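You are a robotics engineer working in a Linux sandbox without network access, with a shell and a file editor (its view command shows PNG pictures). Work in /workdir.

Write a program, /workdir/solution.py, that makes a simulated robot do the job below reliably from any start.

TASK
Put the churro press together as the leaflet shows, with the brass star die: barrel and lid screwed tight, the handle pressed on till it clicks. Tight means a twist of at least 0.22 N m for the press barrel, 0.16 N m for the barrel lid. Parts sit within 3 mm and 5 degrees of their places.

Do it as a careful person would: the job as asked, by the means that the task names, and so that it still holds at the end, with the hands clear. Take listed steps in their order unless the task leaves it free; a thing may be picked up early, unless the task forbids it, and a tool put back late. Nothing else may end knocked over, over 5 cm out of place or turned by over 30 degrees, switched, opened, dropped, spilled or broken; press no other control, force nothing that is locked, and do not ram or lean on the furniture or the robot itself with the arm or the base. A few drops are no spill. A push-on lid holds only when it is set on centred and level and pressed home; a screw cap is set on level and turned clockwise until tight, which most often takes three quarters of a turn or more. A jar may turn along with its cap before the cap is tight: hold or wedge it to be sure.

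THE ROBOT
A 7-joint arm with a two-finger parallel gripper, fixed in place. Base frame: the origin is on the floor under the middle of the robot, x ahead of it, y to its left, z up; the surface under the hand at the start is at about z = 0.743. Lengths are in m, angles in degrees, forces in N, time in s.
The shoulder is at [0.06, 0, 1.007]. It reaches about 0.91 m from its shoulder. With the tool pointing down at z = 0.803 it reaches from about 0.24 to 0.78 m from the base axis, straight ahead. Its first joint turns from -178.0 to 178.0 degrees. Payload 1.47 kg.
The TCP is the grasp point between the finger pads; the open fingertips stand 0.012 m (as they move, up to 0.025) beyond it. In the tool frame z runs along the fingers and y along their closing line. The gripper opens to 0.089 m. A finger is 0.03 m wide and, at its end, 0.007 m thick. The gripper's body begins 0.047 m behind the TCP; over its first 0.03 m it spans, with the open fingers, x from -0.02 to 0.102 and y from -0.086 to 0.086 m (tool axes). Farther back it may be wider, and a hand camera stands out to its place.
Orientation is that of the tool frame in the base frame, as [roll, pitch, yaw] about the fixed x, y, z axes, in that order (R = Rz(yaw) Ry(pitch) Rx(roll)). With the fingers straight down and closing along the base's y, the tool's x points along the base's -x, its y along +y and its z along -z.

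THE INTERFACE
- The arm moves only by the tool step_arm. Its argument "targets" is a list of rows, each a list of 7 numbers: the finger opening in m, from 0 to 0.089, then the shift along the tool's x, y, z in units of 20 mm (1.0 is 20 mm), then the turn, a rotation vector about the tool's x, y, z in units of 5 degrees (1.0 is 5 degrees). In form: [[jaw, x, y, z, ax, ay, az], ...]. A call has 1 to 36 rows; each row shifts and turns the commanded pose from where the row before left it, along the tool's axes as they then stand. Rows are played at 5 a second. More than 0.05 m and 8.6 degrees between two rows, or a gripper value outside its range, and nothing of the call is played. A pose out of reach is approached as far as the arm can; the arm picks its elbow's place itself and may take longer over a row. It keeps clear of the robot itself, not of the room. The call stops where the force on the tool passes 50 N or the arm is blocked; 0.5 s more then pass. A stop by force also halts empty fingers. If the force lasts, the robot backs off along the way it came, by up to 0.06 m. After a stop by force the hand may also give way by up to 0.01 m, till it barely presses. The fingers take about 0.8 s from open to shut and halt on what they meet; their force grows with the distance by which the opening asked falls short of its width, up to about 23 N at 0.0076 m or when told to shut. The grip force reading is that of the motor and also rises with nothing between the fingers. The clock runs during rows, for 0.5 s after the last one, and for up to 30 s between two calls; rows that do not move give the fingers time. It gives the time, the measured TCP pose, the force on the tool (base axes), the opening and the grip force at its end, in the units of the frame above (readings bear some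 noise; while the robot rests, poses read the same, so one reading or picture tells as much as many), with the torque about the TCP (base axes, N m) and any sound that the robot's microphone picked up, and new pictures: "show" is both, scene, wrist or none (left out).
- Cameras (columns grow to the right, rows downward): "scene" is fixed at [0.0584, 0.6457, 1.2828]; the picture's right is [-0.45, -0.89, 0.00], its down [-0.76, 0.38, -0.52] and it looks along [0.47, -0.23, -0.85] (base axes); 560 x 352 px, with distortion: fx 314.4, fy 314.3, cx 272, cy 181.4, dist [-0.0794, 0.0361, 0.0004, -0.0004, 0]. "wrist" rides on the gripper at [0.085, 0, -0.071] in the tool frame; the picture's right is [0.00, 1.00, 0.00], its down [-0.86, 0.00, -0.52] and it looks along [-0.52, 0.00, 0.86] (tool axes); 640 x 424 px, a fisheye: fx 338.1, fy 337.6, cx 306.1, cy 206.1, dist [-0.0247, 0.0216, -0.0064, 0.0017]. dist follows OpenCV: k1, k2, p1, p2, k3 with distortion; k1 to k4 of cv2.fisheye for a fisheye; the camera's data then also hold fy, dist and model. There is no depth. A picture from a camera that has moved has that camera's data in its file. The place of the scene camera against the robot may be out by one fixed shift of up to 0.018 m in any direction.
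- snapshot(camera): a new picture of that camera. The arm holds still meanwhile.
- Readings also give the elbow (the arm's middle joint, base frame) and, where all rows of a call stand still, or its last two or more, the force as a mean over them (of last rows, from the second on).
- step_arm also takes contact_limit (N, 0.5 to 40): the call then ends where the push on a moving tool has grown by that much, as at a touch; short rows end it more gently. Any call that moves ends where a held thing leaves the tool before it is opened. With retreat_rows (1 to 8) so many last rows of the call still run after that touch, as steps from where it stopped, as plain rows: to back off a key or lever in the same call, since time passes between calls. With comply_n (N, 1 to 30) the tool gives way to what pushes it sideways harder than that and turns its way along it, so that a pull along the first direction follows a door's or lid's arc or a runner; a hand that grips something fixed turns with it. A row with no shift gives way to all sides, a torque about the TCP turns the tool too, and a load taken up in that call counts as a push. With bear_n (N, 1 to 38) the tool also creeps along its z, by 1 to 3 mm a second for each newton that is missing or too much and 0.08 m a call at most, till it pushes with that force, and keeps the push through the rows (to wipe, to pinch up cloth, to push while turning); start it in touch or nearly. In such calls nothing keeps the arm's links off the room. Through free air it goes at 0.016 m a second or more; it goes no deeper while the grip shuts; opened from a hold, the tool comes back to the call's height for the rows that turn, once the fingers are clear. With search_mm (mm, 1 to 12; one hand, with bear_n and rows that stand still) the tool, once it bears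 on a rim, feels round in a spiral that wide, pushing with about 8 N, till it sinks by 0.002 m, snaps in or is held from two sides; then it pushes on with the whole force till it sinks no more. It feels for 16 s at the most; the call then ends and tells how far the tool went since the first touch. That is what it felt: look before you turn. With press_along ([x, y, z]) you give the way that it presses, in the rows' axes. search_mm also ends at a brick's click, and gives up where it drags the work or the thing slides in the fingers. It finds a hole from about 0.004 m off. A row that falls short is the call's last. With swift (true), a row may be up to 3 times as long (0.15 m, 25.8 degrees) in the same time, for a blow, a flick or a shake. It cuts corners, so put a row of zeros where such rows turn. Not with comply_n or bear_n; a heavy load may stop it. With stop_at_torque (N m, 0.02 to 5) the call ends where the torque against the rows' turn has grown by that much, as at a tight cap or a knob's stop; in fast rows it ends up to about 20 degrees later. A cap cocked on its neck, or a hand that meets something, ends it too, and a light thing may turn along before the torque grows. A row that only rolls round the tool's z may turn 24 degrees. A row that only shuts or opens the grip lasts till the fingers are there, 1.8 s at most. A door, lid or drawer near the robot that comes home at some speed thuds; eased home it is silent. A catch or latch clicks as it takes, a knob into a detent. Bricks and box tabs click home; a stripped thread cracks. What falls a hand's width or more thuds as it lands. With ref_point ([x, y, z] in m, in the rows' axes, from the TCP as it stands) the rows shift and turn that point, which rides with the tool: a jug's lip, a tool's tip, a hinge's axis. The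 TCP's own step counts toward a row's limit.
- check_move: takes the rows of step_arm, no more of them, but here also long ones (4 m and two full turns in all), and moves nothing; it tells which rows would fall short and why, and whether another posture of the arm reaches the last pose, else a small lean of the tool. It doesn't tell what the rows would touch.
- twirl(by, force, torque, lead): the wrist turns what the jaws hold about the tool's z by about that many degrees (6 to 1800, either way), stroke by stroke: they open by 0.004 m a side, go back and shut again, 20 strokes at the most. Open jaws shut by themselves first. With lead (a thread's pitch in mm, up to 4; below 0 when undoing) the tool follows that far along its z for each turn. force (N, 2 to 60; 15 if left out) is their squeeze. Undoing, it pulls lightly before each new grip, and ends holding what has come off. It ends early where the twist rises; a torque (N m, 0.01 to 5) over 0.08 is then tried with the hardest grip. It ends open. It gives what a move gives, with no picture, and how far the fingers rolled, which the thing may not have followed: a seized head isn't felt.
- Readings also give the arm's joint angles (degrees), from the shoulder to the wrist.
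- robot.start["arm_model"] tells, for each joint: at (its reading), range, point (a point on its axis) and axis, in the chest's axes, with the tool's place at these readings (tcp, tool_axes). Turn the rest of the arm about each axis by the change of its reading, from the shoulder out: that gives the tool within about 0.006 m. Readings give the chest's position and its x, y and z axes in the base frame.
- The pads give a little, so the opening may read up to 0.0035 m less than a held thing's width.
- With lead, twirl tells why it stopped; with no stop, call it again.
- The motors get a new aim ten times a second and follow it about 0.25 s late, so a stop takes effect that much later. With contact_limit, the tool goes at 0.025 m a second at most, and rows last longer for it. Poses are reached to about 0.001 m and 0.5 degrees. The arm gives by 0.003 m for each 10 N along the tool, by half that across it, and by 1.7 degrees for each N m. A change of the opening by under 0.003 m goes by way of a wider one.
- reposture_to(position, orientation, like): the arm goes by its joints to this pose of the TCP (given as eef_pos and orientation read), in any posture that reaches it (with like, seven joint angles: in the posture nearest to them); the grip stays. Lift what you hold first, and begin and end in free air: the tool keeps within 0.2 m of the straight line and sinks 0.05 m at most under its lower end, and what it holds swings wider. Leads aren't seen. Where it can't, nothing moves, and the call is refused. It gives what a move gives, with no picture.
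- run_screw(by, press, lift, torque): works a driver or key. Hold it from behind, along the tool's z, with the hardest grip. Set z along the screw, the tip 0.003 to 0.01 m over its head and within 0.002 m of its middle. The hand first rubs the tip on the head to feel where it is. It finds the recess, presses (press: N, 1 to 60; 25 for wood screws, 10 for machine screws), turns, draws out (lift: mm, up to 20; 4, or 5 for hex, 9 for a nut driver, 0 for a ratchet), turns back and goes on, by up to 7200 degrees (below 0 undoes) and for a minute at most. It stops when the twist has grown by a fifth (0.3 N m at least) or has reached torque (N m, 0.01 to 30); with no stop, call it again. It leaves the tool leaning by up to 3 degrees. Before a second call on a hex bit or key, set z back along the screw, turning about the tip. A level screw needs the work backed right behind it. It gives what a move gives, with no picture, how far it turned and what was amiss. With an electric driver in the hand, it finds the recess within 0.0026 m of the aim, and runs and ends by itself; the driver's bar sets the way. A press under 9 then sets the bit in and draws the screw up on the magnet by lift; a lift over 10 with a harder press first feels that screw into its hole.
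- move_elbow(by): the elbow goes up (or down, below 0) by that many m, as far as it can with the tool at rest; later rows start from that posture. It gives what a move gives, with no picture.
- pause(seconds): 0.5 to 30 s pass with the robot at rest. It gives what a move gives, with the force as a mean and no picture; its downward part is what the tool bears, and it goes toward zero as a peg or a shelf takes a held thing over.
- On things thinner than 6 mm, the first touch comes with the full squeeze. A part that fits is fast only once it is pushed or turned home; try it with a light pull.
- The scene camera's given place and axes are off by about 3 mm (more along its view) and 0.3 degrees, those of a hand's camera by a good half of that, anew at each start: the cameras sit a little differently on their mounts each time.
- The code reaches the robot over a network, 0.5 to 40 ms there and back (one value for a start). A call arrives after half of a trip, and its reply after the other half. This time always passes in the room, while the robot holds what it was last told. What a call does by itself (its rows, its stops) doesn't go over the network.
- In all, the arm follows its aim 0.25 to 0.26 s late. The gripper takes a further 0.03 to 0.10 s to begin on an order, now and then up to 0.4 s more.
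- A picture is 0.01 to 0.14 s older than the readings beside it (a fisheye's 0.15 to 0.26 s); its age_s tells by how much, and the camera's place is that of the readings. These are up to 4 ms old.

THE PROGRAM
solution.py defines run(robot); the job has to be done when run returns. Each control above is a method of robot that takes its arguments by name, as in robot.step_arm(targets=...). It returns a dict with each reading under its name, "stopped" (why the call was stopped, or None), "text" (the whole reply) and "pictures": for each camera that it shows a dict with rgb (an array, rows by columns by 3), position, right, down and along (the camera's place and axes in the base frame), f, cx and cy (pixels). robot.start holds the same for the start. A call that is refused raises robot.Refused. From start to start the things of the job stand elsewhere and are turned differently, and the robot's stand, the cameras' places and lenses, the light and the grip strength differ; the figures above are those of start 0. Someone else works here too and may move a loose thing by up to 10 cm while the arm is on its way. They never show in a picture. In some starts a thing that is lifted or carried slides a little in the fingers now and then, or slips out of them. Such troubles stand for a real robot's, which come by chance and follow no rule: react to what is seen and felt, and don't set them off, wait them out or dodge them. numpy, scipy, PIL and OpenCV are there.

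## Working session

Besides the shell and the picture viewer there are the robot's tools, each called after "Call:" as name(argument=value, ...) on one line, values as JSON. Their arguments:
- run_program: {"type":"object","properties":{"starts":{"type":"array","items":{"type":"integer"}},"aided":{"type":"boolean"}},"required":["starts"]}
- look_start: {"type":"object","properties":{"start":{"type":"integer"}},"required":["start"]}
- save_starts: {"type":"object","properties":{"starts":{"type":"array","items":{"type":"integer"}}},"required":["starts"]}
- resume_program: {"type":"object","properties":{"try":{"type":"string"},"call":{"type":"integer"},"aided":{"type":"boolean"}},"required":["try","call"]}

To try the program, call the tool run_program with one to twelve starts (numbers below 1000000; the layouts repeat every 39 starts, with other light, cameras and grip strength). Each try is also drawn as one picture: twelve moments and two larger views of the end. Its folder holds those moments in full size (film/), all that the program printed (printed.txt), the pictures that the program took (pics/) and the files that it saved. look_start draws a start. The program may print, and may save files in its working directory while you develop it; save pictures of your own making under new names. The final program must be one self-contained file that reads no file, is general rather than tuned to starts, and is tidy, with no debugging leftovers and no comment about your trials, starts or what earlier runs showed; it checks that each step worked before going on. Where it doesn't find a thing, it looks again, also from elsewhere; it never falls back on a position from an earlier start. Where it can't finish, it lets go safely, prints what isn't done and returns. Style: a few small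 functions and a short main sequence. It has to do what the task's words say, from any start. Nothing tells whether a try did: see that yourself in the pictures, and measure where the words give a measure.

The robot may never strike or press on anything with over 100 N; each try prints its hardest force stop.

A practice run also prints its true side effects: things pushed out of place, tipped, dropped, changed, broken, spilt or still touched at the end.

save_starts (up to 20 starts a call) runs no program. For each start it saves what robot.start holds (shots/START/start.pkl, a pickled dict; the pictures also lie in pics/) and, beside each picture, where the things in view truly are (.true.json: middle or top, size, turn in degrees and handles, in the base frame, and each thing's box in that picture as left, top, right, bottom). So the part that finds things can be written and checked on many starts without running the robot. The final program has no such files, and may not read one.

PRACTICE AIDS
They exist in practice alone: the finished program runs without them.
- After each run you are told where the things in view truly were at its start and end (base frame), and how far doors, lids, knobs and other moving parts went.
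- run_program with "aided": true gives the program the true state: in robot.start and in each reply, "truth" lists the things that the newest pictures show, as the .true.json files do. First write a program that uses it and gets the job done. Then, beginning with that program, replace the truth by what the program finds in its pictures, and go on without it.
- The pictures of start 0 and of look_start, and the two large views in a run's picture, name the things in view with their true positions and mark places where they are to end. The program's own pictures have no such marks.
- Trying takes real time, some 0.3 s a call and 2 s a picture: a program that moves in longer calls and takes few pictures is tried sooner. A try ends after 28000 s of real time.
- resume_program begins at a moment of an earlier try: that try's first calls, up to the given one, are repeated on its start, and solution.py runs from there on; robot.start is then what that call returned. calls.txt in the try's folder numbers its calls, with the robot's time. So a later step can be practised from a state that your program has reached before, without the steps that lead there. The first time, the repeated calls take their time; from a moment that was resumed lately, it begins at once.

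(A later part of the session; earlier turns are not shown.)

Call:
run_program(starts=[0,6,73,13,42,75], aided=true)

```text
start 0: the program ran to its end; ended at 1112 s after 852 calls; force stops 0; side effects: none; picture: runs/020_start0/film.png
truly, at the start (base frame, m): churro press stand middle [0.359, 0.443, 0.776], turned -46.0 degrees; barrel seal middle [0.318, 0.302, 0.75], turned -54.0 degrees; star die middle [0.053, 0.429, 0.758], turned 117.0 degrees; press plunger middle [0.171, 0.699, 0.806], turned -155.0 degrees; drip dish middle [0.158, 0.329, 0.751], turned -65.0 degrees; press barrel middle [0.209, 0.405, 0.798], turned -139.0 degrees; barrel lid middle [0.448, 0.316, 0.754], turned 5.0 degrees; wooden handle middle [0.305, 0.194, 0.753], turned 121.0 degrees; round die middle [0.162, 0.459, 0.763], turned -45.0 degrees; scourer pack middle [-0.011, 0.59, 0.757], turned 48.0 degrees; descaler tub middle [0.068, 0.673, 0.76], turned -39.0 degrees; churro press leaflet middle [0.489, 0.707, 0.873], turned -44.0 degrees
truly, at the end (base frame, m): churro press stand middle [0.418, 0.472, 0.776], turned -52.0 degrees; barrel seal middle [0.437, 0.488, 0.799], turned -58.0 degrees; drip dish middle [0.158, 0.329, 0.751], turned -65.0 degrees; press barrel middle [0.438, 0.487, 0.856], turned -158.0 degrees; barrel lid middle [0.438, 0.487, 0.915], turned 15.0 degrees; wooden handle middle [0.438, 0.488, 0.948], turned 134.0 degrees
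truly, parts that move: brown carton right bottom flap turns from 90 (shut) to 0 (open) degrees: -0 at the start, -0 to -0 on the way, -0 at the end; brown carton right wall turns from 90 (shut) to 0 (open) degrees: 2 at the start, 2 to 2 on the way, 2 at the end; brown carton back bottom flap turns from 90 (shut) to 0 (open) degrees: 0 at the start, 0 to 0 on the way, 0 at the end; brown carton right top flap turns from 90 (shut) to 0 (open) degrees: -0 at the start, -0 to -0 on the way, -0 at the end
the stand is not where it was
the handle does not sit right
the handle does not sit right
the handle does not sit right
the handle does not sit right
the handle does not sit right
the handle does not sit right
the handle does not sit right
the handle does not sit right
the handle does not sit right
the handle does not sit right
the handle does not sit right
the handle does not sit right
the handle does not sit right
the handle does not sit right
the handle does not sit right
left to do: ['handle', 'drip dish']

start 6: the program ran to its end; ended at 1222 s after 823 calls; force stops 0; side effects: none; picture: runs/020_start6/film.png
truly, at the start (base frame, m): churro press stand middle [0.529, 0.492, 0.776], turned -32.0 degrees; barrel seal middle [0.522, 0.299, 0.753], turned -51.0 degrees; star die middle [0.212, 0.602, 0.757], turned -171.0 degrees; press plunger middle [0.341, 0.676, 0.809], turned -160.0 degrees; drip dish middle [0.427, 0.336, 0.751], turned -28.0 degrees; press barrel middle [0.355, 0.408, 0.798], turned -125.0 degrees; barrel lid middle [0.576, 0.218, 0.754], turned -68.0 degrees; wooden handle middle [0.397, 0.565, 0.753], turned 56.0 degrees
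truly, at the end (base frame, m): churro press stand middle [0.499, 0.47, 0.776], turned -28.0 degrees; barrel seal middle [0.511, 0.492, 0.799], turned -54.0 degrees; press plunger middle [0.511, 0.492, 0.883], turned -163.0 degrees; drip dish middle [0.511, 0.493, 0.763], turned -17.0 degrees; press barrel middle [0.511, 0.492, 0.856], turned -141.0 degrees; barrel lid middle [0.511, 0.492, 0.915], turned -69.0 degrees; wooden handle middle [0.511, 0.492, 0.948], turned -28.0 degrees; round die middle [0.339, 0.494, 0.763], turned -45.0 degrees
truly, parts that move: brown carton back bottom flap turns from 90 (shut) to 0 (open) degrees: 0 at the start, 0 to 0 on the way, 0 at the end; brown carton right bottom flap turns from 90 (shut) to 0 (open) degrees: -0 at the start, -0 to -0 on the way, -0 at the end; brown carton right wall turns from 90 (shut) to 0 (open) degrees: 2 at the start, 2 to 2 on the way, 2 at the end; brown carton right top flap turns from 90 (shut) to 0 (open) degrees: -0 at the start, -0 to -0 on the way, -0 at the end
the star die would not go in
the drip dish is not where it was
a move fell short: stopped in row 5: the held thing left the tool; the
left to do: []

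start 73: the program ran to its end; ended at 542 s after 412 calls; force stops 0; side effects: none; picture: runs/020_start73/film.png
truly, at the start (base frame, m): churro press stand middle [0.442, 0.551, 0.776], turned 147.0 degrees; barrel seal middle [0.48, 0.267, 0.753], turned -45.0 degrees; star die middle [0.376, 0.245, 0.758], turned -100.0 degrees; press plunger middle [0.291, 0.321, 0.808], turned 109.0 degrees; drip dish middle [0.526, 0.376, 0.751], turned 30.0 degrees; press barrel middle [0.381, 0.406, 0.798], turned 170.0 degrees; barrel lid middle [0.688, 0.354, 0.754], turned -39.0 degrees; wooden handle middle [0.59, 0.259, 0.753], turned 124.0 degrees; round die middle [0.303, 0.459, 0.763], turned -45.0 degrees
truly, at the end (base frame, m): churro press stand middle [0.426, 0.519, 0.776], turned 169.0 degrees; barrel seal middle [0.421, 0.495, 0.799], turned -11.0 degrees; star die middle [0.374, 0.367, 0.759], turned 102.0 degrees; press plunger middle [0.291, 0.321, 0.808], turned 109.0 degrees; drip dish middle [0.526, 0.376, 0.751], turned 30.0 degrees; press barrel middle [0.383, 0.417, 0.798], turned 171.0 degrees; barrel lid middle [0.688, 0.354, 0.754], turned -39.0 degrees; wooden handle middle [0.59, 0.259, 0.753], turned 124.0 degrees
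a move fell short: stopped in row 17: the held thing left the tool; th
the star die is not in sight
the star die is not in sight
the star die is not in sight
the star die is not in sight
the star die is not in sight
the star die is not in sight
the star die is not in sight
the star die is not in sight
the star die is not in sight
the star die is not in sight
the star die is not in sight
the star die is not in sight
the star die is not in sight
the star die is not in sight
the star die is not in sight
left to do: ['star die', 'barrel', 'plunger', 'lid', 'handle', 'drip dish']

start 13: the program ran to its end; ended at 991 s after 747 calls; force stops 0; side effects: none; picture: runs/020_start13/film.png
truly, at the start (base frame, m): churro press stand middle [0.405, 0.593, 0.776], turned -45.0 degrees; barrel seal middle [0.386, 0.368, 0.753], turned -49.0 degrees; star die middle [0.207, 0.816, 0.756], turned 52.0 degrees; press plunger middle [0.081, 0.576, 0.809], turned -85.0 degrees; drip dish middle [0.449, 0.321, 0.751], turned -43.0 degrees; press barrel middle [0.265, 0.684, 0.798], turned -11.0 degrees; barrel lid middle [0.296, 0.521, 0.754], turned 101.0 degrees; wooden handle middle [0.5, 0.514, 0.753], turned 82.0 degrees; scourer pack middle [0.024, 0.696, 0.757], turned 48.0 degrees; tablet pack middle [-0.043, 0.756, 0.758], turned 43.0 degrees; round die middle [0.197, 0.565, 0.763], turned -45.0 degrees; descaler tub middle [0.103, 0.779, 0.76], turned -39.0 degrees; test strip pack middle [0.042, 0.841, 0.752], turned 46.0 degrees
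truly, at the end (base frame, m): churro press stand middle [0.4, 0.561, 0.776], turned -63.0 degrees; barrel seal middle [0.423, 0.573, 0.799], turned -49.0 degrees; drip dish middle [0.424, 0.573, 0.763], turned -119.0 degrees; press barrel middle [0.423, 0.572, 0.856], turned -22.0 degrees; barrel lid middle [0.423, 0.572, 0.915], turned 67.0 degrees; wooden handle middle [0.423, 0.572, 0.948], turned 117.0 degrees; churro press leaflet middle [0.549, 0.797, 0.873], turned -40.0 degrees
truly, parts that move: brown carton right wall turns from 90 (shut) to 0 (open) degrees: 2 at the start, 2 to 2 on the way, 2 at the end; brown carton back top flap turns from 90 (shut) to 0 (open) degrees: 0 at the start, 0 to 0 on the way, 0 at the end; brown carton right top flap turns from 90 (shut) to 0 (open) degrees: -0 at the start, -0 to -0 on the way, -0 at the end; brown carton back bottom flap turns from 90 (shut) to 0 (open) degrees: 0 at the start, 0 to 0 on the way, 0 at the end; brown carton right bottom flap turns from 90 (shut) to 0 (open) degrees: -0 at the start, -0 to -0 on the way, -0 at the end
left to do: []

start 42: the program ran to its end; ended at 1053 s after 788 calls; force stops 13, the hardest at 62 N; side effects: ch round die was pushed out of place; picture: runs/020_start42/film.png
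truly, at the start (base frame, m): churro press stand middle [0.4, 0.6, 0.776], turned -151.0 degrees; barrel seal middle [0.305, 0.415, 0.745], turned -25.0 degrees; star die middle [0.296, 0.524, 0.759], turned 127.0 degrees; press plunger middle [0.088, 0.565, 0.809], turned -11.0 degrees; drip dish middle [0.437, 0.287, 0.751], turned 139.0 degrees; press barrel middle [0.23, 0.686, 0.798], turned 46.0 degrees; barrel lid middle [0.512, 0.502, 0.754], turned 178.0 degrees; wooden handle middle [0.439, 0.423, 0.753], turned -63.0 degrees; round die middle [0.197, 0.565, 0.763], turned -45.0 degrees
truly, at the end (base frame, m): churro press stand middle [0.387, 0.571, 0.776], turned -167.0 degrees; barrel seal middle [0.393, 0.547, 0.799], turned -27.0 degrees; drip dish middle [0.386, 0.549, 0.763], turned 15.0 degrees; press barrel middle [0.392, 0.546, 0.856], turned 28.0 degrees; barrel lid middle [0.392, 0.546, 0.915], turned 177.0 degrees; wooden handle middle [0.392, 0.546, 0.948], turned 13.0 degrees; round die middle [0.207, 0.707, 0.759], turned -39.0 degrees; descaler tub middle [0.103, 0.779, 0.76], turned -39.0 degrees; scourer pack middle [0.024, 0.696, 0.757], turned 48.0 degrees; churro press leaflet middle [0.534, 0.796, 0.873], turned -46.0 degrees; test strip pack middle [0.042, 0.841, 0.752], turned 46.0 degrees; rinse aid bottle middle [0.116, 0.908, 0.773], turned -41.0 degrees; tablet pack middle [-0.043, 0.756, 0.758], turned 43.0 degrees
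truly, parts that move: brown carton right wall turns from 90 (shut) to 0 (open) degrees: 2 at the start, 2 to 2 on the way, 2 at the end; brown carton right bottom flap turns from 90 (shut) to 0 (open) degrees: -0 at the start, -0 to -0 on the way, -0 at the end; brown carton back bottom flap turns from 90 (shut) to 0 (open) degrees: 0 at the start, 0 to 0 on the way, 0 at the end
a move fell short: stopped in row 7: the held thing left the tool; the
the drip dish does not sit right
the drip dish is not where it was
a move fell short: stopped in row 5: the force on the tool passed its 
a move fell short: stopped in row 4: the force on the tool passed its 
a move fell short: stopped in row 4: the force on the tool passed its 
a move fell short: stopped in row 4: the force on the tool passed its 
a move fell short: stopped in row 3: the force on the tool passed its 
a move fell short: stopped in row 3: the force on the tool passed its 
a move fell short: stopped in row 3: the force on the tool passed its 
a move fell short: stopped in row 3: the force on the tool passed its 
a move fell short: stopped in row 3: the force on the tool passed its 
a move fell short: stopped in row 3: the force on the tool passed its 
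a move fell short: stopped in row 3: the force on the tool passed its 
a move fell short: stopped in row 3: the force on the tool passed its 
a move fell short: stopped in row 3: the force on the tool passed its 
left to do: ['drip dish']

start 75: the program ran to its end; ended at 1078 s after 790 calls; force stops 0; side effects: none; picture: runs/020_start75/film.png
truly, at the start (base frame, m): churro press stand middle [0.355, 0.48, 0.776], turned 171.0 degrees; barrel seal middle [0.376, 0.285, 0.75], turned -36.0 degrees; star die middle [0.187, 0.596, 0.759], turned 4.0 degrees; press plunger middle [0.064, 0.4, 0.808], turned -74.0 degrees; drip dish middle [0.314, 0.14, 0.75], turned -88.0 degrees; press barrel middle [0.272, 0.645, 0.798], turned -134.0 degrees; barrel lid middle [0.233, 0.282, 0.754], turned 171.0 degrees; wooden handle middle [0.547, 0.346, 0.753], turned -156.0 degrees; round die middle [0.162, 0.459, 0.763], turned -45.0 degrees; churro press leaflet middle [0.559, 0.641, 0.873], turned -54.0 degrees
truly, at the end (base frame, m): churro press stand middle [0.358, 0.475, 0.776], turned 166.0 degrees; barrel seal middle [0.352, 0.45, 0.799], turned -41.0 degrees; drip dish middle [0.348, 0.455, 0.763], turned -57.0 degrees; press barrel middle [0.352, 0.451, 0.856], turned -153.0 degrees; barrel lid middle [0.352, 0.451, 0.915], turned 176.0 degrees; wooden handle middle [0.352, 0.45, 0.948], turned 166.0 degrees; churro press leaflet middle [0.559, 0.641, 0.873], turned -54.0 degrees
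truly, parts that move: brown carton right wall turns from 90 (shut) to 0 (open) degrees: 2 at the start, 2 to 2 on the way, 2 at the end; brown carton right top flap turns from 90 (shut) to 0 (open) degrees: -0 at the start, -0 to -0 on the way, -0 at the end
the seal is not where it was
a move fell short: stopped in row 2: the held thing left the tool; the
a move fell short: None
a move fell short: None
a move fell short: None
a move fell short: None
a move fell short: None
a move fell short: None
a move fell short: None
a move fell short: None
the drip dish does not sit right
[None])[0] > 0.9
           ~~~~~~^^^^^^^^^^^^^^^^^^^^^^^^^
  File "solution.py", line 450, in sample
    return cv2.remap(image, pixels[..., 0], pixels[..., 1], cv2.INTER_LINEAR)
           ~~~~~~~~~^^^^^^^^^^^^^^^^^^^^^^^^^^^^^^^^^^^^^^^^^^^^^^^^^^^^^^^^^
cv2.error: OpenCV(4.12.0) /io/opencv/modules/imgproc/src/imgwarp.cpp:1703: error: (-215:Assertion failed) !_map1.empty() in function 'remap'
```

```bash
cd /workdir; wc -l src/*.py dev/*.py; cat build.sh; ls runs | tail -20
```

```text
  137 src/a1_head.py
   93 src/a2_shapes.py
   85 src/a3_parts.py
  110 src/b_arm.py
  150 src/c_view.py
  115 src/d_survey.py
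  264 src/e_plan.py
  377 src/f_act.py
   49 dev/base.py
   58 dev/collect.py
   76 dev/ds.py
   30 dev/geo.py
   56 dev/wrap.py
   18 dev/x1.py
   59 dev/x2.py
 1677 total
#!/bin/bash
cd /workdir
if [ "$1" = final ]; then cat src/*.py | grep -v '^ *note(' > solution.py; else cat src/*.py dev/wrap.py > solution.py; fi
python -c "import ast;ast.parse(open('/workdir/solution.py').read())" && wc -l solution.py
015_start73
015_start75
015_start77
016_start73
017_start0
017_start30
018_start0
018_start30
018_start6
018_start73
019_start0
019_start4
019_start6
019_start73
020_start0
020_start13
020_start42
020_start6
020_start73
020_start75
```

```bash
cd /workdir; cat src/a1_head.py src/a2_shapes.py src/a3_parts.py
```

```text
"""Puts the churro press together: seal, star die, barrel, plunger, lid, handle and drip dish."""
from dataclasses import dataclass, replace
from itertools import product

import cv2
import numpy as np
from scipy import ndimage
from scipy.spatial.transform import Rotation

UP = np.array([0.0, 0.0, 1.0])
SHOULDER = np.array([0.06, 0.0, 1.007])
TABLE = 0.743
OPEN = 0.089


class Trouble(Exception):
    """A step did not go as planned."""


# ---------------------------------------------------------------- geometry

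def unit(v):
    return v / (np.linalg.norm(v, axis=-1, keepdims=True) + 1e-12)


def level(angle):
    """Horizontal unit vector(s) at an angle (degrees) from the base's x."""
    a = np.radians(angle)
    return np.stack([np.cos(a), np.sin(a), np.zeros_like(a)], -1)


def heading(v):
    return np.degrees(np.arctan2(v[..., 1], v[..., 0]))


def wrap(angle):
    return (angle + 180) % 360 - 180


def angle_between(a, b):
    return np.degrees(np.arccos(np.clip(np.sum(a * b, -1), -1, 1)))


def turn(vector):
    """Rotation matrix of a rotation vector in degrees."""
    return Rotation.from_rotvec(vector, degrees=True).as_matrix()


def swing(a, b):
    """The shortest rotation that takes direction a to direction b."""
    return turn(unit(np.cross(a, b)) * angle_between(a, b)[..., None])


def hand_axes(yaw, along=-UP):
    """Tool axes with the camera side toward yaw, then leant so that the fingers point along."""
    return swing(-UP, along) @ turn(np.multiply.outer(yaw, UP)) @ np.diag([1.0, -1.0, -1.0])


def hand_yaw(R):
    return heading((swing(R[:, 2], -UP) @ R)[:, 0])


def fingertip(width):
    """How far the fingertips stand beyond the TCP at an opening."""
    return np.sqrt(0.055 ** 2 - (0.035465 - (OPEN - width) / 2) ** 2) - 0.030039


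@dataclass
class Pose:
    p: np.ndarray
    R: np.ndarray

    @property
    def axis(self):
        return self.R[..., 2]

    def __matmul__(self, other):
        return Pose(self.p + (self.R @ other.p[..., None])[..., 0], self.R @ other.R)

    def __getitem__(self, index):
        return Pose(self.p[index], self.R[index])

    def inverse(self):
        back = np.swapaxes(self.R, -1, -2)
        return Pose(-(back @ self.p[..., None])[..., 0], back)

    def shifted(self, by):
        return Pose(self.p + by, self.R)

    def carry(self, points):
        """Points of this frame in the base frame."""
        return points @ np.swapaxes(self.R, -1, -2) + self.p[..., None, :]

    def local(self, points):
        return (points - self.p) @ self.R


def stack(poses):
    return Pose(np.array([pose.p for pose in poses]), np.array([pose.R for pose in poses]))


def backed(hand, by):
    return hand.shifted(-by * hand.axis)


def posture(hand):
    """With the elbow up: the wrist centre, the forearm's direction and the last joint's angle."""
    z = hand.axis
    forearm = unit(unit((hand.p - SHOULDER) * [1, 1, 0]) - 0.6 * UP)
    for _ in range(3):
        offset = unit(forearm - z * np.sum(forearm * z, -1, keepdims=True))
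        offset = offset * np.copysign(1, np.sum(np.cross(z, offset) * np.cross(hand.p - SHOULDER, UP), -1))[..., None]
        wrist = hand.p - 0.247 * z - 0.076 * offset
        span = np.linalg.norm(wrist - SHOULDER, axis=-1)
        bend = np.arccos(np.clip((span ** 2 + 0.351 ** 2 - 0.298 ** 2) / (2 * span * 0.351), -1, 1))
        slope = np.arcsin((wrist[..., 2] - SHOULDER[2]) / span) - bend - 0.22
        forearm = level(heading(wrist - SHOULDER)) * np.cos(slope)[..., None] + UP * np.sin(slope)[..., None]
    x = hand.R[..., 0]
    roll = np.degrees(np.arctan2(np.sum(np.cross(offset, x) * z, -1), np.sum(offset * x, -1)))
    return wrist, forearm, roll


def stretch(hand):
    """How far the arm would have to stretch past its comfortable range; below 0: fold past it."""
    arm = posture(hand)[0] - SHOULDER
    return (np.linalg.norm(arm, axis=-1) - 0.63).clip(0) - (0.14 - np.hypot(arm[..., 0], arm[..., 1])).clip(0)


def reachable(hand):
    return (np.abs(stretch(hand)) < 0.01) & (np.abs(posture(hand)[2]) < 150)


def within_reach(hand):
    """The pose, drawn toward a comfortable distance from the robot."""
    for _ in range(4):
        hand = hand.shifted(-stretch(hand) * level(heading(hand.p - SHOULDER)))
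    return hand


# ---------------------------------------------------------------- shapes

class Solid:
    """A box, or with a bore given, a tube about z."""

    def __init__(self, low, high, bore=None):
        self.centre, self.half = np.add(high, low) / 2, np.subtract(high, low) / 2
        self.bore = bore

    def raised(self, by):
        return Solid(self.centre - self.half + by * UP, self.centre + self.half + by * UP, self.bore)

    def distance(self, points):
        q = np.abs(points - self.centre)
        if self.bore is None:
            q = q - self.half
        else:
            rho = np.hypot(q[..., 0], q[..., 1])
            wall = np.maximum(rho - self.half[0], self.bore - rho if self.bore else -1)
            q = np.stack([wall, q[..., 2] - self.half[2]], -1)
        return np.linalg.norm(np.maximum(q, 0), axis=-1) + np.minimum(q.max(-1), 0)

    def edges(self, eye, gap):
        """Points, about gap apart, and tangents of the rims and outlines seen from eye."""
        def line(a, b):
            count = int(np.linalg.norm(b - a) / gap) + 1
            return a + np.outer((np.arange(count) + 0.5) / count, b - a), np.tile(unit(b - a), (count, 1))

        def rim(radius, z):
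            angles = np.linspace(0, 360, int(6.3 * radius / gap) + 6, endpoint=False)
            return radius * level(angles) + z * UP, level(angles + 90)

        radius, _, z = self.half
        if self.bore is None:
            corners = np.array(np.meshgrid(*[[-1, 1]] * 3)).reshape(3, -1).T
            found = [line(a * self.half, b * self.half) for a in corners for b in corners
                     if (a != b).sum() == 1 and a.sum() < b.sum()]
        else:
            toward = eye - self.centre
            spread = np.degrees(np.arccos(min(1.0, radius / (np.hypot(*toward[:2]) + 1e-9))))
            sides = radius * level(heading(toward) + np.array([-spread, spread]))
            found = [rim(r, h) for r in (radius, self.bore) if r for h in (-z, z)]
            found += [line(side - z * UP, side + z * UP) for side in sides if spread]
        return np.vstack([f[0] for f in found]) + self.centre, np.vstack([f[1] for f in found])


def tube(radius, low, high, bore=0.0, x=0.0, y=0.0):
    return Solid((x - radius, y - radius, low), (x + radius, y + radius, high), bore)


def distance(solids, points):
    return np.min([solid.distance(points) for solid in solids], 0)


def outline(solids, eye, gap, hidden=lambda points: 1.0):
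    """The edges of a body that neither it nor others (hidden: distance to them) cover."""
    points, tangents = (np.vstack(v) for v in zip(*(solid.edges(eye, gap) for solid in solids)))
    rays = points[:, None] + unit(eye - points)[:, None] * np.geomspace(0.0004, 0.16, 60)[:, None]
    seen = distance(solids, rays).min(1) > -0.0001
    seen &= np.broadcast_to(hidden(rays[:, 15:]), rays[:, 15:, 0].shape).min(1) > 0
    return points[seen], tangents[seen]


def nearest(things, points):
    """Distance of points from the nearest of the things, each a part with its pose."""
    gaps = np.ones(points.shape[:-1])
    for part, pose in things:
        local = pose.local(points)
        near = (np.abs(local[..., :2]).max(-1) < 0.14) & (local[..., 2] < part.height + 0.04)
        gaps[near] = np.minimum(gaps[near], distance(part.solids, local[near]))
    return gaps


def fingers(width, slack=0.0):
    """The fingers and their links in the tool frame, tips first; slack: how much wider each may open."""
    y, z, out = width / 2, fingertip(width), width / 2 + slack
    boxes = [(0.015, y, out + 0.007, z - 0.02, z), (0.015, y, out + 0.013, z - 0.045, z - 0.018),
             (0.016, y, out + 0.026, z - 0.07, z - 0.045), (0.018, y / 2, out * 0.6 + 0.058, -0.08, z - 0.068)]
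    return [Solid((-x, min(side * a, side * b), low), (x, max(side * a, side * b), high))
            for x, a, b, low, high in boxes for side in (-1, 1)]


HAND_BODY = [Solid((-0.026, -0.05, -0.09), (0.026, 0.05, -0.05)),
             Solid((-0.038, -0.05, -0.15), (0.038, 0.05, -0.09)),
             Solid((-0.054, -0.018, -0.12), (-0.038, 0.018, -0.075)),
             Solid((0.07, -0.022, -0.105), (0.106, 0.022, -0.056)),
             tube(0.046, -0.2, -0.15), tube(0.046, -0.28, -0.24)]


def wire(solids, gap):
    return np.vstack([solid.edges(solid.centre, gap)[0] for solid in solids])


# ---------------------------------------------------------------- the parts

# Colours as ranges of log(red / green), log(green / blue) and brightness, with the mat as reference.
MAT_RGB = np.array([75.0, 98.0, 83.5])
GREEN = (-0.36, -0.12), (0.07, 0.24), (15, 170)
STEEL = (-0.09, 0.08), (-0.07, 0.07), (78, 400)
WHITE = (-0.04, 0.07), (0.02, 0.11), (85, 400)
BLACK = (-0.07, 0.08), (-0.07, 0.07), (15, 100)
WOOD = (0.14, 0.38), (0.22, 0.52), (45, 220)
RED = (0.15, 1.4), (-0.1, 0.2), (25, 220)
ORANGE = (0.36, 1.1), (0.26, 1.1), (40, 220)
BRASS = (0.0, 0.8), (0.5, 2.0), (25, 300)


def ring(radius, z, count=12):
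    return radius * level(np.arange(count) * 360 / count) + z * UP


@dataclass(eq=False)
class Part:
    """A part in its own frame: origin in the middle of its underside, z up its axis."""
    name: str
    solids: list
    colour: tuple
    spots: np.ndarray               # where that colour shows from above
    rests: tuple = ((0, 0.0),)      # ways to lie: tilt, and height of the origin over the mat
    period: float = 0               # turn about z that brings it back onto itself; 0 if round
    width: float = 0.0              # between the fingers
    grip: float = 0.0               # height on the axis where the fingers hold it
    depth: float = 0.0              # how far the fingertips go past that height
    mouth: float = 0.0              # height of the origin over the mat where it first meets the press
    seat: float = 0.0               # that height in the finished press
    give: float = 0.002             # how far over its seat it may be let go
    wobble: float = 2.5             # a tilt that pictures do not tell from upright
    torque: float = 0.0             # for a thread: the twist that it is tightened to

    @property
    def height(self):
        return max(solid.centre[2] + solid.half[2] for solid in self.solids)

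    @property
    def landing(self):
        """Height of the origin once it is put on, before any screwing."""
        return self.seat + (THREAD_LENGTH if self.torque else 0.0)


THREAD_LENGTH, THREAD_PITCH = 0.006, 0.003

# The stand's frame: origin on the mat under the neck, x along the bridge, -y toward the front.
PLATE_TOP = 0.010
NECK = Part('neck', [tube(0.024, 0.054, 0.066, bore=0.0147), tube(0.0147, 0.054, 0.0643, bore=0.0137)],
            RED, ring(0.04, PLATE_TOP), width=0.048, grip=0.06, depth=0.005)
STAND = Part('stand', NECK.solids + [
    Solid((-0.068, -0.095, 0.002), (0.068, 0.045, PLATE_TOP)),
    Solid((-0.064, -0.0116, 0.048), (0.064, 0.0116, 0.0535)), tube(0.034, 0.049, 0.0537, bore=0.0137),
    *(tube(0.0068, PLATE_TOP, 0.048, x=x) for x in (-0.055, 0.055)),
    *(tube(0.0039, 0.0535, 0.0545, x=x) for x in (-0.055, 0.055))],
    RED, ring(0.06, PLATE_TOP, 24) - [0, 0.025, 0], period=360)

SEAL = Part('seal', [tube(0.0295, 0.0008, 0.0039, bore=0.0248)], ORANGE, ring(0.0272, 0.003),
            rests=((0, 0.0), (0, 0.004), (0, 0.008)),
            width=0.059, grip=0.002, depth=0.003, mouth=0.066, seat=0.054, give=0.006)
DIE = Part('star die', [tube(0.0125, 0.001, 0.024), tube(0.0228, 0.0245, 0.031)], BRASS,
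           np.vstack([ring(0.016, 0.029, 8), ring(0.005, 0.012, 4)]), rests=((0, 0.0), (66, 0.009)),
           width=0.046, grip=0.028, depth=0.006, mouth=0.066, seat=0.042, give=0.012)
BARREL = Part('barrel', [tube(0.028, 0.0005, 0.1096, bore=0.0245)], STEEL, ring(0.0262, 0.1096),
              width=0.056, grip=0.097, depth=0.015, mouth=0.074, seat=0.058, torque=0.36)
PLUNGER = Part('plunger', [tube(0.024, 0.002, 0.015), tube(0.0049, 0.015, 0.1305)], WHITE, ring(0.016, 0.015),
               width=0.010, grip=0.122, depth=0.012, mouth=0.168, seat=0.074, give=0.008)
LID = Part('lid', [tube(0.024, 0.001, 0.01), tube(0.0287, 0.01, 0.0232, bore=0.0051)], BLACK, ring(0.018, 0.023),
           width=0.058, grip=0.0165, depth=0.0065, mouth=0.206, seat=0.1605, torque=0.27)
HANDLE = Part('handle', [tube(0.0098, 0, 0.0207), Solid((-0.0475, -0.0086, 0.002), (0.0475, 0.0086, 0.0167))],
              WOOD, np.array([(x, 0, 0.014) for x in (-0.04, -0.03, -0.02, 0.02, 0.03, 0.04)]), period=180,
              width=0.022, grip=0.0105, depth=0.0075, mouth=0.206, seat=0.1945, wobble=10)
DISH = Part('drip dish', [tube(0.029, 0, 0.017, bore=0.026), tube(0.026, 0, 0.0035)], STEEL,
            np.vstack([ring(0.0275, 0.017), ring(0.01, 0.004)]),
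            width=0.058, grip=0.0095, depth=0.0055, mouth=0.012, seat=0.012, give=0.003)
PARTS = [SEAL, DIE, BARREL, PLUNGER, LID, HANDLE, DISH]


def with_parts(base, parts):
    """The stand and the parts in their places on it, as one body."""
    return replace(base, solids=base.solids + [solid.raised(part.seat) for part in parts for solid in part.solids])
```

```bash
cd /workdir; cat src/b_arm.py src/c_view.py
```

```text
# ---------------------------------------------------------------- the arm

class Arm:
    """Moves the hand to poses in the base frame and keeps the newest readings."""

    def __init__(self, robot):
        self.robot, self.jaw, self.gain, self.sounds = robot, OPEN, np.ones(3), []
        self.calibrated = False
        self.read(robot.start)
        self.mount = self.pose.inverse() @ camera_pose(robot.start['pictures']['wrist'])

    def read(self, reply):
        R = Rotation.from_euler('xyz', reply['orientation'], degrees=True).as_matrix()
        self.pose = Pose(np.array(reply['eef_pos'], float), R)
        self.width, self.joints = reply['width'], reply['joint angles']
        self.force, self.torque = np.array(reply['wrist_force']), np.array(reply['ft_torque'])
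        self.stopped = reply['stopped']
        self.sounds += [str(reply['heard'])] if reply.get('heard') else []
        return not self.stopped

    @property
    def holding(self):
        return self.jaw == 0 and self.width > 0.004

    def path(self, goals, step=0.04, twist=8.0):
        """Poses through the goals; the hand turns the way that keeps its last joint in range."""
        poses, first = [], self.pose
        free_yaw = heading(first.p - SHOULDER) - self.joints[6]
        yaw = free_yaw + wrap(hand_yaw(first.R) - free_yaw)
        for goal, step in zip(goals, np.broadcast_to(step, len(goals))):
            first_yaw, free_yaw = yaw, heading(goal.p - SHOULDER) - posture(goal)[2]
            yaw += wrap(hand_yaw(goal.R) - yaw)
            if abs(yaw - free_yaw) > 180 and abs(yaw - first_yaw) > 20:
                yaw = free_yaw + wrap(yaw - free_yaw)
            angle = 1.1 * np.hypot(yaw - first_yaw, angle_between(first.axis, goal.axis))
            count = int(max(np.linalg.norm(goal.p - first.p) / step, angle / twist)) + 1
            for t in np.arange(1, count + 1) / count:
                R = hand_axes(first_yaw + t * (yaw - first_yaw), unit(first.axis + t * (goal.axis - first.axis)))
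                poses.append(Pose(first.p + t * (goal.p - first.p), R))
            first = goal
        return poses

    def rows(self, goals, step, twist):
        poses = stack([self.pose, *self.path(goals, step, twist)])
        steps = poses[:-1].inverse() @ poses[1:]
        spins = Rotation.from_matrix(steps.R).as_rotvec(degrees=True)
        return np.column_stack([np.full(len(spins), self.jaw), steps.p / 0.02, spins / 5]).tolist()

    def can_follow(self, goals):
        return not self.robot.check_move(targets=self.rows(goals, 0.15, 24)[:36])['stopped']

    def move(self, *goals, step=0.04, twist=8.0, **options):
        """True if the hand got to the last goal without a stop."""
        rows = self.rows(goals, step, twist)
        rows += [[self.jaw] + [0.0] * 6] * (len(rows) > 3 and not options)
        return all(self.read(self.robot.step_arm(targets=rows[first:first + 36], **options))
                   for first in range(0, len(rows), 36))

    def go(self, *goals, **options):
        if not self.move(*goals, **options) or np.linalg.norm(goals[-1].p - self.pose.p) > 0.015:
            raise Trouble(f'a move fell short: {self.stopped}')

    def unwind(self):
        """Brings the elbow back over the arm if it has swung far aside; the hand has to be high and clear."""
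        if abs(self.joints[2]) > 60:
            bearing = heading(self.pose.p - SHOULDER)
            self.read(self.robot.reposture_to(
                position=[*(SHOULDER + 0.35 * level(bearing))[:2], 1.15], orientation=[180.0, 0.0, float(bearing)],
                like=[float(bearing), -15.0, 0.0, 100.0, 0.0, 95.0, 0.0]))

    def settle(self, goal, point=(0, 0, 0)):
        """Moves to a near goal and trims away what the joints' friction leaves at a point of the tool."""
        self.go(goal, step=0.02, twist=5)
        for _ in range(7):
            error = goal.p - self.pose.p + (goal.R - self.pose.R) @ point
            spin = Rotation.from_matrix(goal.R @ self.pose.R.T).as_rotvec(degrees=True)
            if np.linalg.norm(error * [1, 1, 0.6]) < 0.0003 and np.linalg.norm(spin) < 0.5:
                break
            R = turn(0.6 * spin * (np.linalg.norm(spin) > 0.3)) @ self.pose.R
            self.go(Pose(self.pose.p + 0.6 * error - (R - self.pose.R) @ point, R))

    def feel(self, by, limit=4.0, step=0.003):
        """Moves slowly until the hand meets something; True if it did."""
        return not self.move(self.pose.shifted(by), step=step, contact_limit=limit)

    def still(self, count=1, **options):
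        return self.read(self.robot.step_arm(targets=[[self.jaw] + [0.0] * 6] * count, **options))

    def twist(self, count=4):
        """The mean torque about the vertical over so many readings."""
        total = 0.0
        for _ in range(count):
            self.still()
            total += self.torque[2] / count
        return total

    def grip(self, width):
        self.jaw = float(min(width, OPEN))
        self.still()

    def twirl(self, **how):
        self.read(self.robot.twirl(**how))
        self.jaw = float(min(self.width, OPEN))

    def look(self):
        self.still()
        picture = self.robot.snapshot(camera='wrist')['pictures']['wrist']
        return View(picture, self.pose, self.mount, self.width, self.gain)


# ---------------------------------------------------------------- pictures

def camera_pose(picture):
    axes = np.array([picture['right'], picture['down'], picture['along']], float).T
    return Pose(np.array(picture['position'], float), Rotation.from_matrix(axes).as_matrix())


def project(picture, points):
    """Pixels of points given in the camera's frame."""
    x, y, z = np.moveaxis(points, -1, 0)
    k, off_axis = picture['dist'], np.hypot(x, y) + 1e-12
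    if picture['model'] == 'fisheye':
        t = np.arctan2(off_axis, z)
        scale = t * np.polyval([k[3], k[2], k[1], k[0], 1], np.minimum(t * t, 1.7)) / off_axis
    else:
        z = np.maximum(z, 1e-3)
        scale = np.polyval([k[1], k[0], 1], np.minimum(off_axis / z, 1.5) ** 2) / z
    return np.stack([picture['f'] * x * scale + picture['cx'], picture['fy'] * y * scale + picture['cy']], -1)


def sample(image, pixels):
    pixels = pixels.astype(np.float32)
    return cv2.remap(image, pixels[..., 0], pixels[..., 1], cv2.INTER_LINEAR)


def has_colour(rgb, colour):
    r, g, b = np.moveaxis(rgb + 6, -1, 0)
    values = np.log(r / g), np.log(g / b), rgb.mean(-1)
    return np.all([(low < v) & (v < high) for v, (low, high) in zip(values, colour)], 0)


class View:
    """A picture of the hand's camera, with the hand's pose at that moment."""

    def __init__(self, picture, hand, mount, width, gain):
        self.picture, self.hand, self.mount = picture, hand, mount
        self.rgb = cv2.GaussianBlur((picture['rgb'] * gain).astype(np.float32), (0, 0), 0.7)
        dx, dy = (cv2.Sobel(self.rgb, -1, *order, scale=1 / 8) for order in ((1, 0), (0, 1)))
        dim = (self.rgb.mean(-1) + 40) / 140
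        self.tensor = np.dstack([(dx * dx).sum(-1), (dx * dy).sum(-1), (dy * dy).sum(-1)]) / dim[..., None]
        self.free = np.zeros(dim.shape, np.float32)
        self.free[3:-48, 3:-3] = 1
        self.free[self.covered(fingers(width), hand, 4)] = 0

    @property
    def camera(self):
        return self.hand @ self.mount

    def pixels(self, points):
        return project(self.picture, self.camera.local(points))

    def covered(self, solids, pose, border):
        """The pixels that the solids cover, with a border of so many more."""
        mask = np.zeros(self.rgb.shape[:2], np.uint8)
        for solid in solids:
            hull = cv2.convexHull(self.pixels(pose.carry(wire([solid], 0.006))).round().astype(np.int32))
            cv2.fillConvexPoly(mask, hull, 1)
            cv2.polylines(mask, [hull], True, 1, 2 * border)
        return mask > 0

    def edge_strength(self, pixels, normals):
        """Contrast across the normals; none where the picture changes along them or the hand is in the way."""
        xx, xy, yy = np.moveaxis(sample(self.tensor, pixels), -1, 0)
        across = xx * normals[..., 0] ** 2 + 2 * xy * normals[..., 0] * normals[..., 1] + yy * normals[..., 1] ** 2
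        return np.sqrt(np.maximum(across - 3 * (xx + yy - across), 0)) * (sample(self.free, pixels) > 0.9)


def colour_share(views, part, poses):
    """For each pose: the share of the part's spots that show its colour."""
    hits = seen = 0
    for view in views:
        pixels = view.pixels(poses.carry(part.spots).reshape(-1, len(part.spots), 3))
        free = sample(view.free, pixels) > 0.9
        hits, seen = hits + (free & has_colour(sample(view.rgb, pixels), part.colour)).sum(1), seen + free.sum(1)
    return hits / np.maximum(seen, 3)


def colour_fit(views, part, pose):
    """How well the part's colour shows on it and ends at its outline."""
    share = colour_share(views, part, pose)[0]
    if part.colour is STEEL:
        return share
    around = [v.rgb[v.covered(part.solids, pose, 7) & ~v.covered(part.solids, pose, 3) & (v.free > 0)] for v in views]
    return share * (1 - has_colour(np.vstack(around + [MAT_RGB]), part.colour).mean())


def edge_matches(view, solids, pose, spread, axes, others):
    """For the body's outline in a view: how each point moves across its edge with the body's pose
    and with the camera's mount, and the offsets and weights of the picture's edges near it."""
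    eye = view.camera.p
    middle = pose.p + pose.axis * np.mean([solid.centre[2] for solid in solids])
    gap = max(0.0025, np.linalg.norm(eye - middle) / 70)
    points, tangents = outline(solids, pose.local(eye), gap, lambda rays: nearest(others, pose.carry(rays)))
    points, tangents = pose.carry(points), tangents @ pose.R.T
    pixels = view.pixels(points)
    free = sample(view.free, pixels[None])[0] > 0.9
    if free.sum() < 5:
        return np.zeros((0, 12)), np.zeros((0, 6)), np.zeros((0, 6))
    points, tangents, pixels = points[free], tangents[free], pixels[free]
    normals = unit(view.pixels(points + 1e-5 * tangents) - pixels)[:, ::-1] * [1, -1]
    slope = np.stack([((view.pixels(points + d) - pixels) * normals).sum(-1) for d in 1e-5 * np.eye(3)], -1) / 1e-5
    by_body = [slope @ axes, np.radians(np.cross(points - middle, slope)) @ axes]
    by_mount = [-slope @ view.hand.R, -np.radians(np.cross(points - eye, slope)) @ view.hand.R]
    jacobian = np.hstack(by_body + by_mount)
    span = np.clip(2.5 * np.linalg.norm(jacobian * spread, axis=1).max(), 4, 45)
    steps = np.arange(-span, span, 0.5)
    strength = view.edge_strength(pixels[:, None] + steps[:, None] * normals[:, None], normals[:, None])
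    before, peak, after = strength[:, :-2], strength[:, 1:-1], strength[:, 2:]
    weight = np.where((peak > before) & (peak >= after) & (before * after > 0), peak ** 2 / (peak ** 2 + 5 ** 2), 0)
    offset = steps[1:-1] + 0.25 * (before - after) / np.minimum(before - 2 * peak + after, -1e-6)
    best = np.argsort(-weight, 1)[:, :6]
    return jacobian, np.take_along_axis(offset, best, 1), np.take_along_axis(weight, best, 1)


def align(jacobian, offsets, weights, prior, spread, tries):
    """The change that lays most outline points on edges, sought from several first guesses."""
    change = np.random.default_rng(0).normal(size=(tries, 12)) * spread * (np.arange(tries) > 0)[:, None]
    stiffness = np.diag(1 / np.maximum(prior[1], 1e-7) ** 2)
    for blur in (4, 3, 2, 2, 1.4, 1.4, 1, 1, 0.7, 0.7) if tries > 1 else (1, 0.7, 0.7, 0.7):
        miss = offsets - (change @ jacobian.T)[..., None]
        fit = weights * np.exp(-0.5 * (miss / blur) ** 2)
        pick = fit.argmax(-1)[..., None]
        fit, miss = np.take_along_axis(fit, pick, -1)[..., 0], np.take_along_axis(miss, pick, -1)[..., 0]
        weighted = (fit[..., None] * jacobian).transpose(0, 2, 1) / (2 * blur) ** 2
        pull = weighted @ miss[..., None] - stiffness @ (prior[0] + change)[..., None]
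        change = change + np.linalg.solve(weighted @ jacobian + stiffness, pull)[..., 0]
    score = fit.sum(1) - 2 * ((prior[0] + change) ** 2 @ np.diag(stiffness))
    return change[score.argmax()], fit[score.argmax()].mean()


def fit_pose(views, solids, pose, spread, others=(), mount_spread=(0,) * 6, tries=48, axes=np.eye(3)):
    """Fits a body's outline to the views. spread: how far its place (m) and turn (degrees) may be off
    along each of the axes; others: things that may hide it. With mount_spread the camera's mount is
    corrected too. Gives the pose and the share of the outline that lies on edges."""
    spread, moved, quality = np.array([*spread, *mount_spread], float), np.zeros(12), 0.0
    for scale, count in ((1, tries), (0.3, tries // 4), (0.05, 1)):
        found = [edge_matches(view, solids, pose, scale * spread, axes, others) for view in views]
        jacobian, offsets, weights = (np.vstack(v) for v in zip(*found))
        if len(jacobian) < 12:
            return pose, 0.0
        change, quality = align(jacobian, offsets, weights, (moved, spread), scale * spread, max(count, 1))
        moved += change
        arm = pose.axis * np.mean([solid.centre[2] for solid in solids])
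        spin = turn(axes @ change[3:6])
        pose = Pose(pose.p + arm + axes @ change[:3] - spin @ arm, spin @ pose.R)
        mount = views[0].mount
        mount.p, mount.R = mount.p + change[6:9], turn(change[9:]) @ mount.R
    return pose, quality
```

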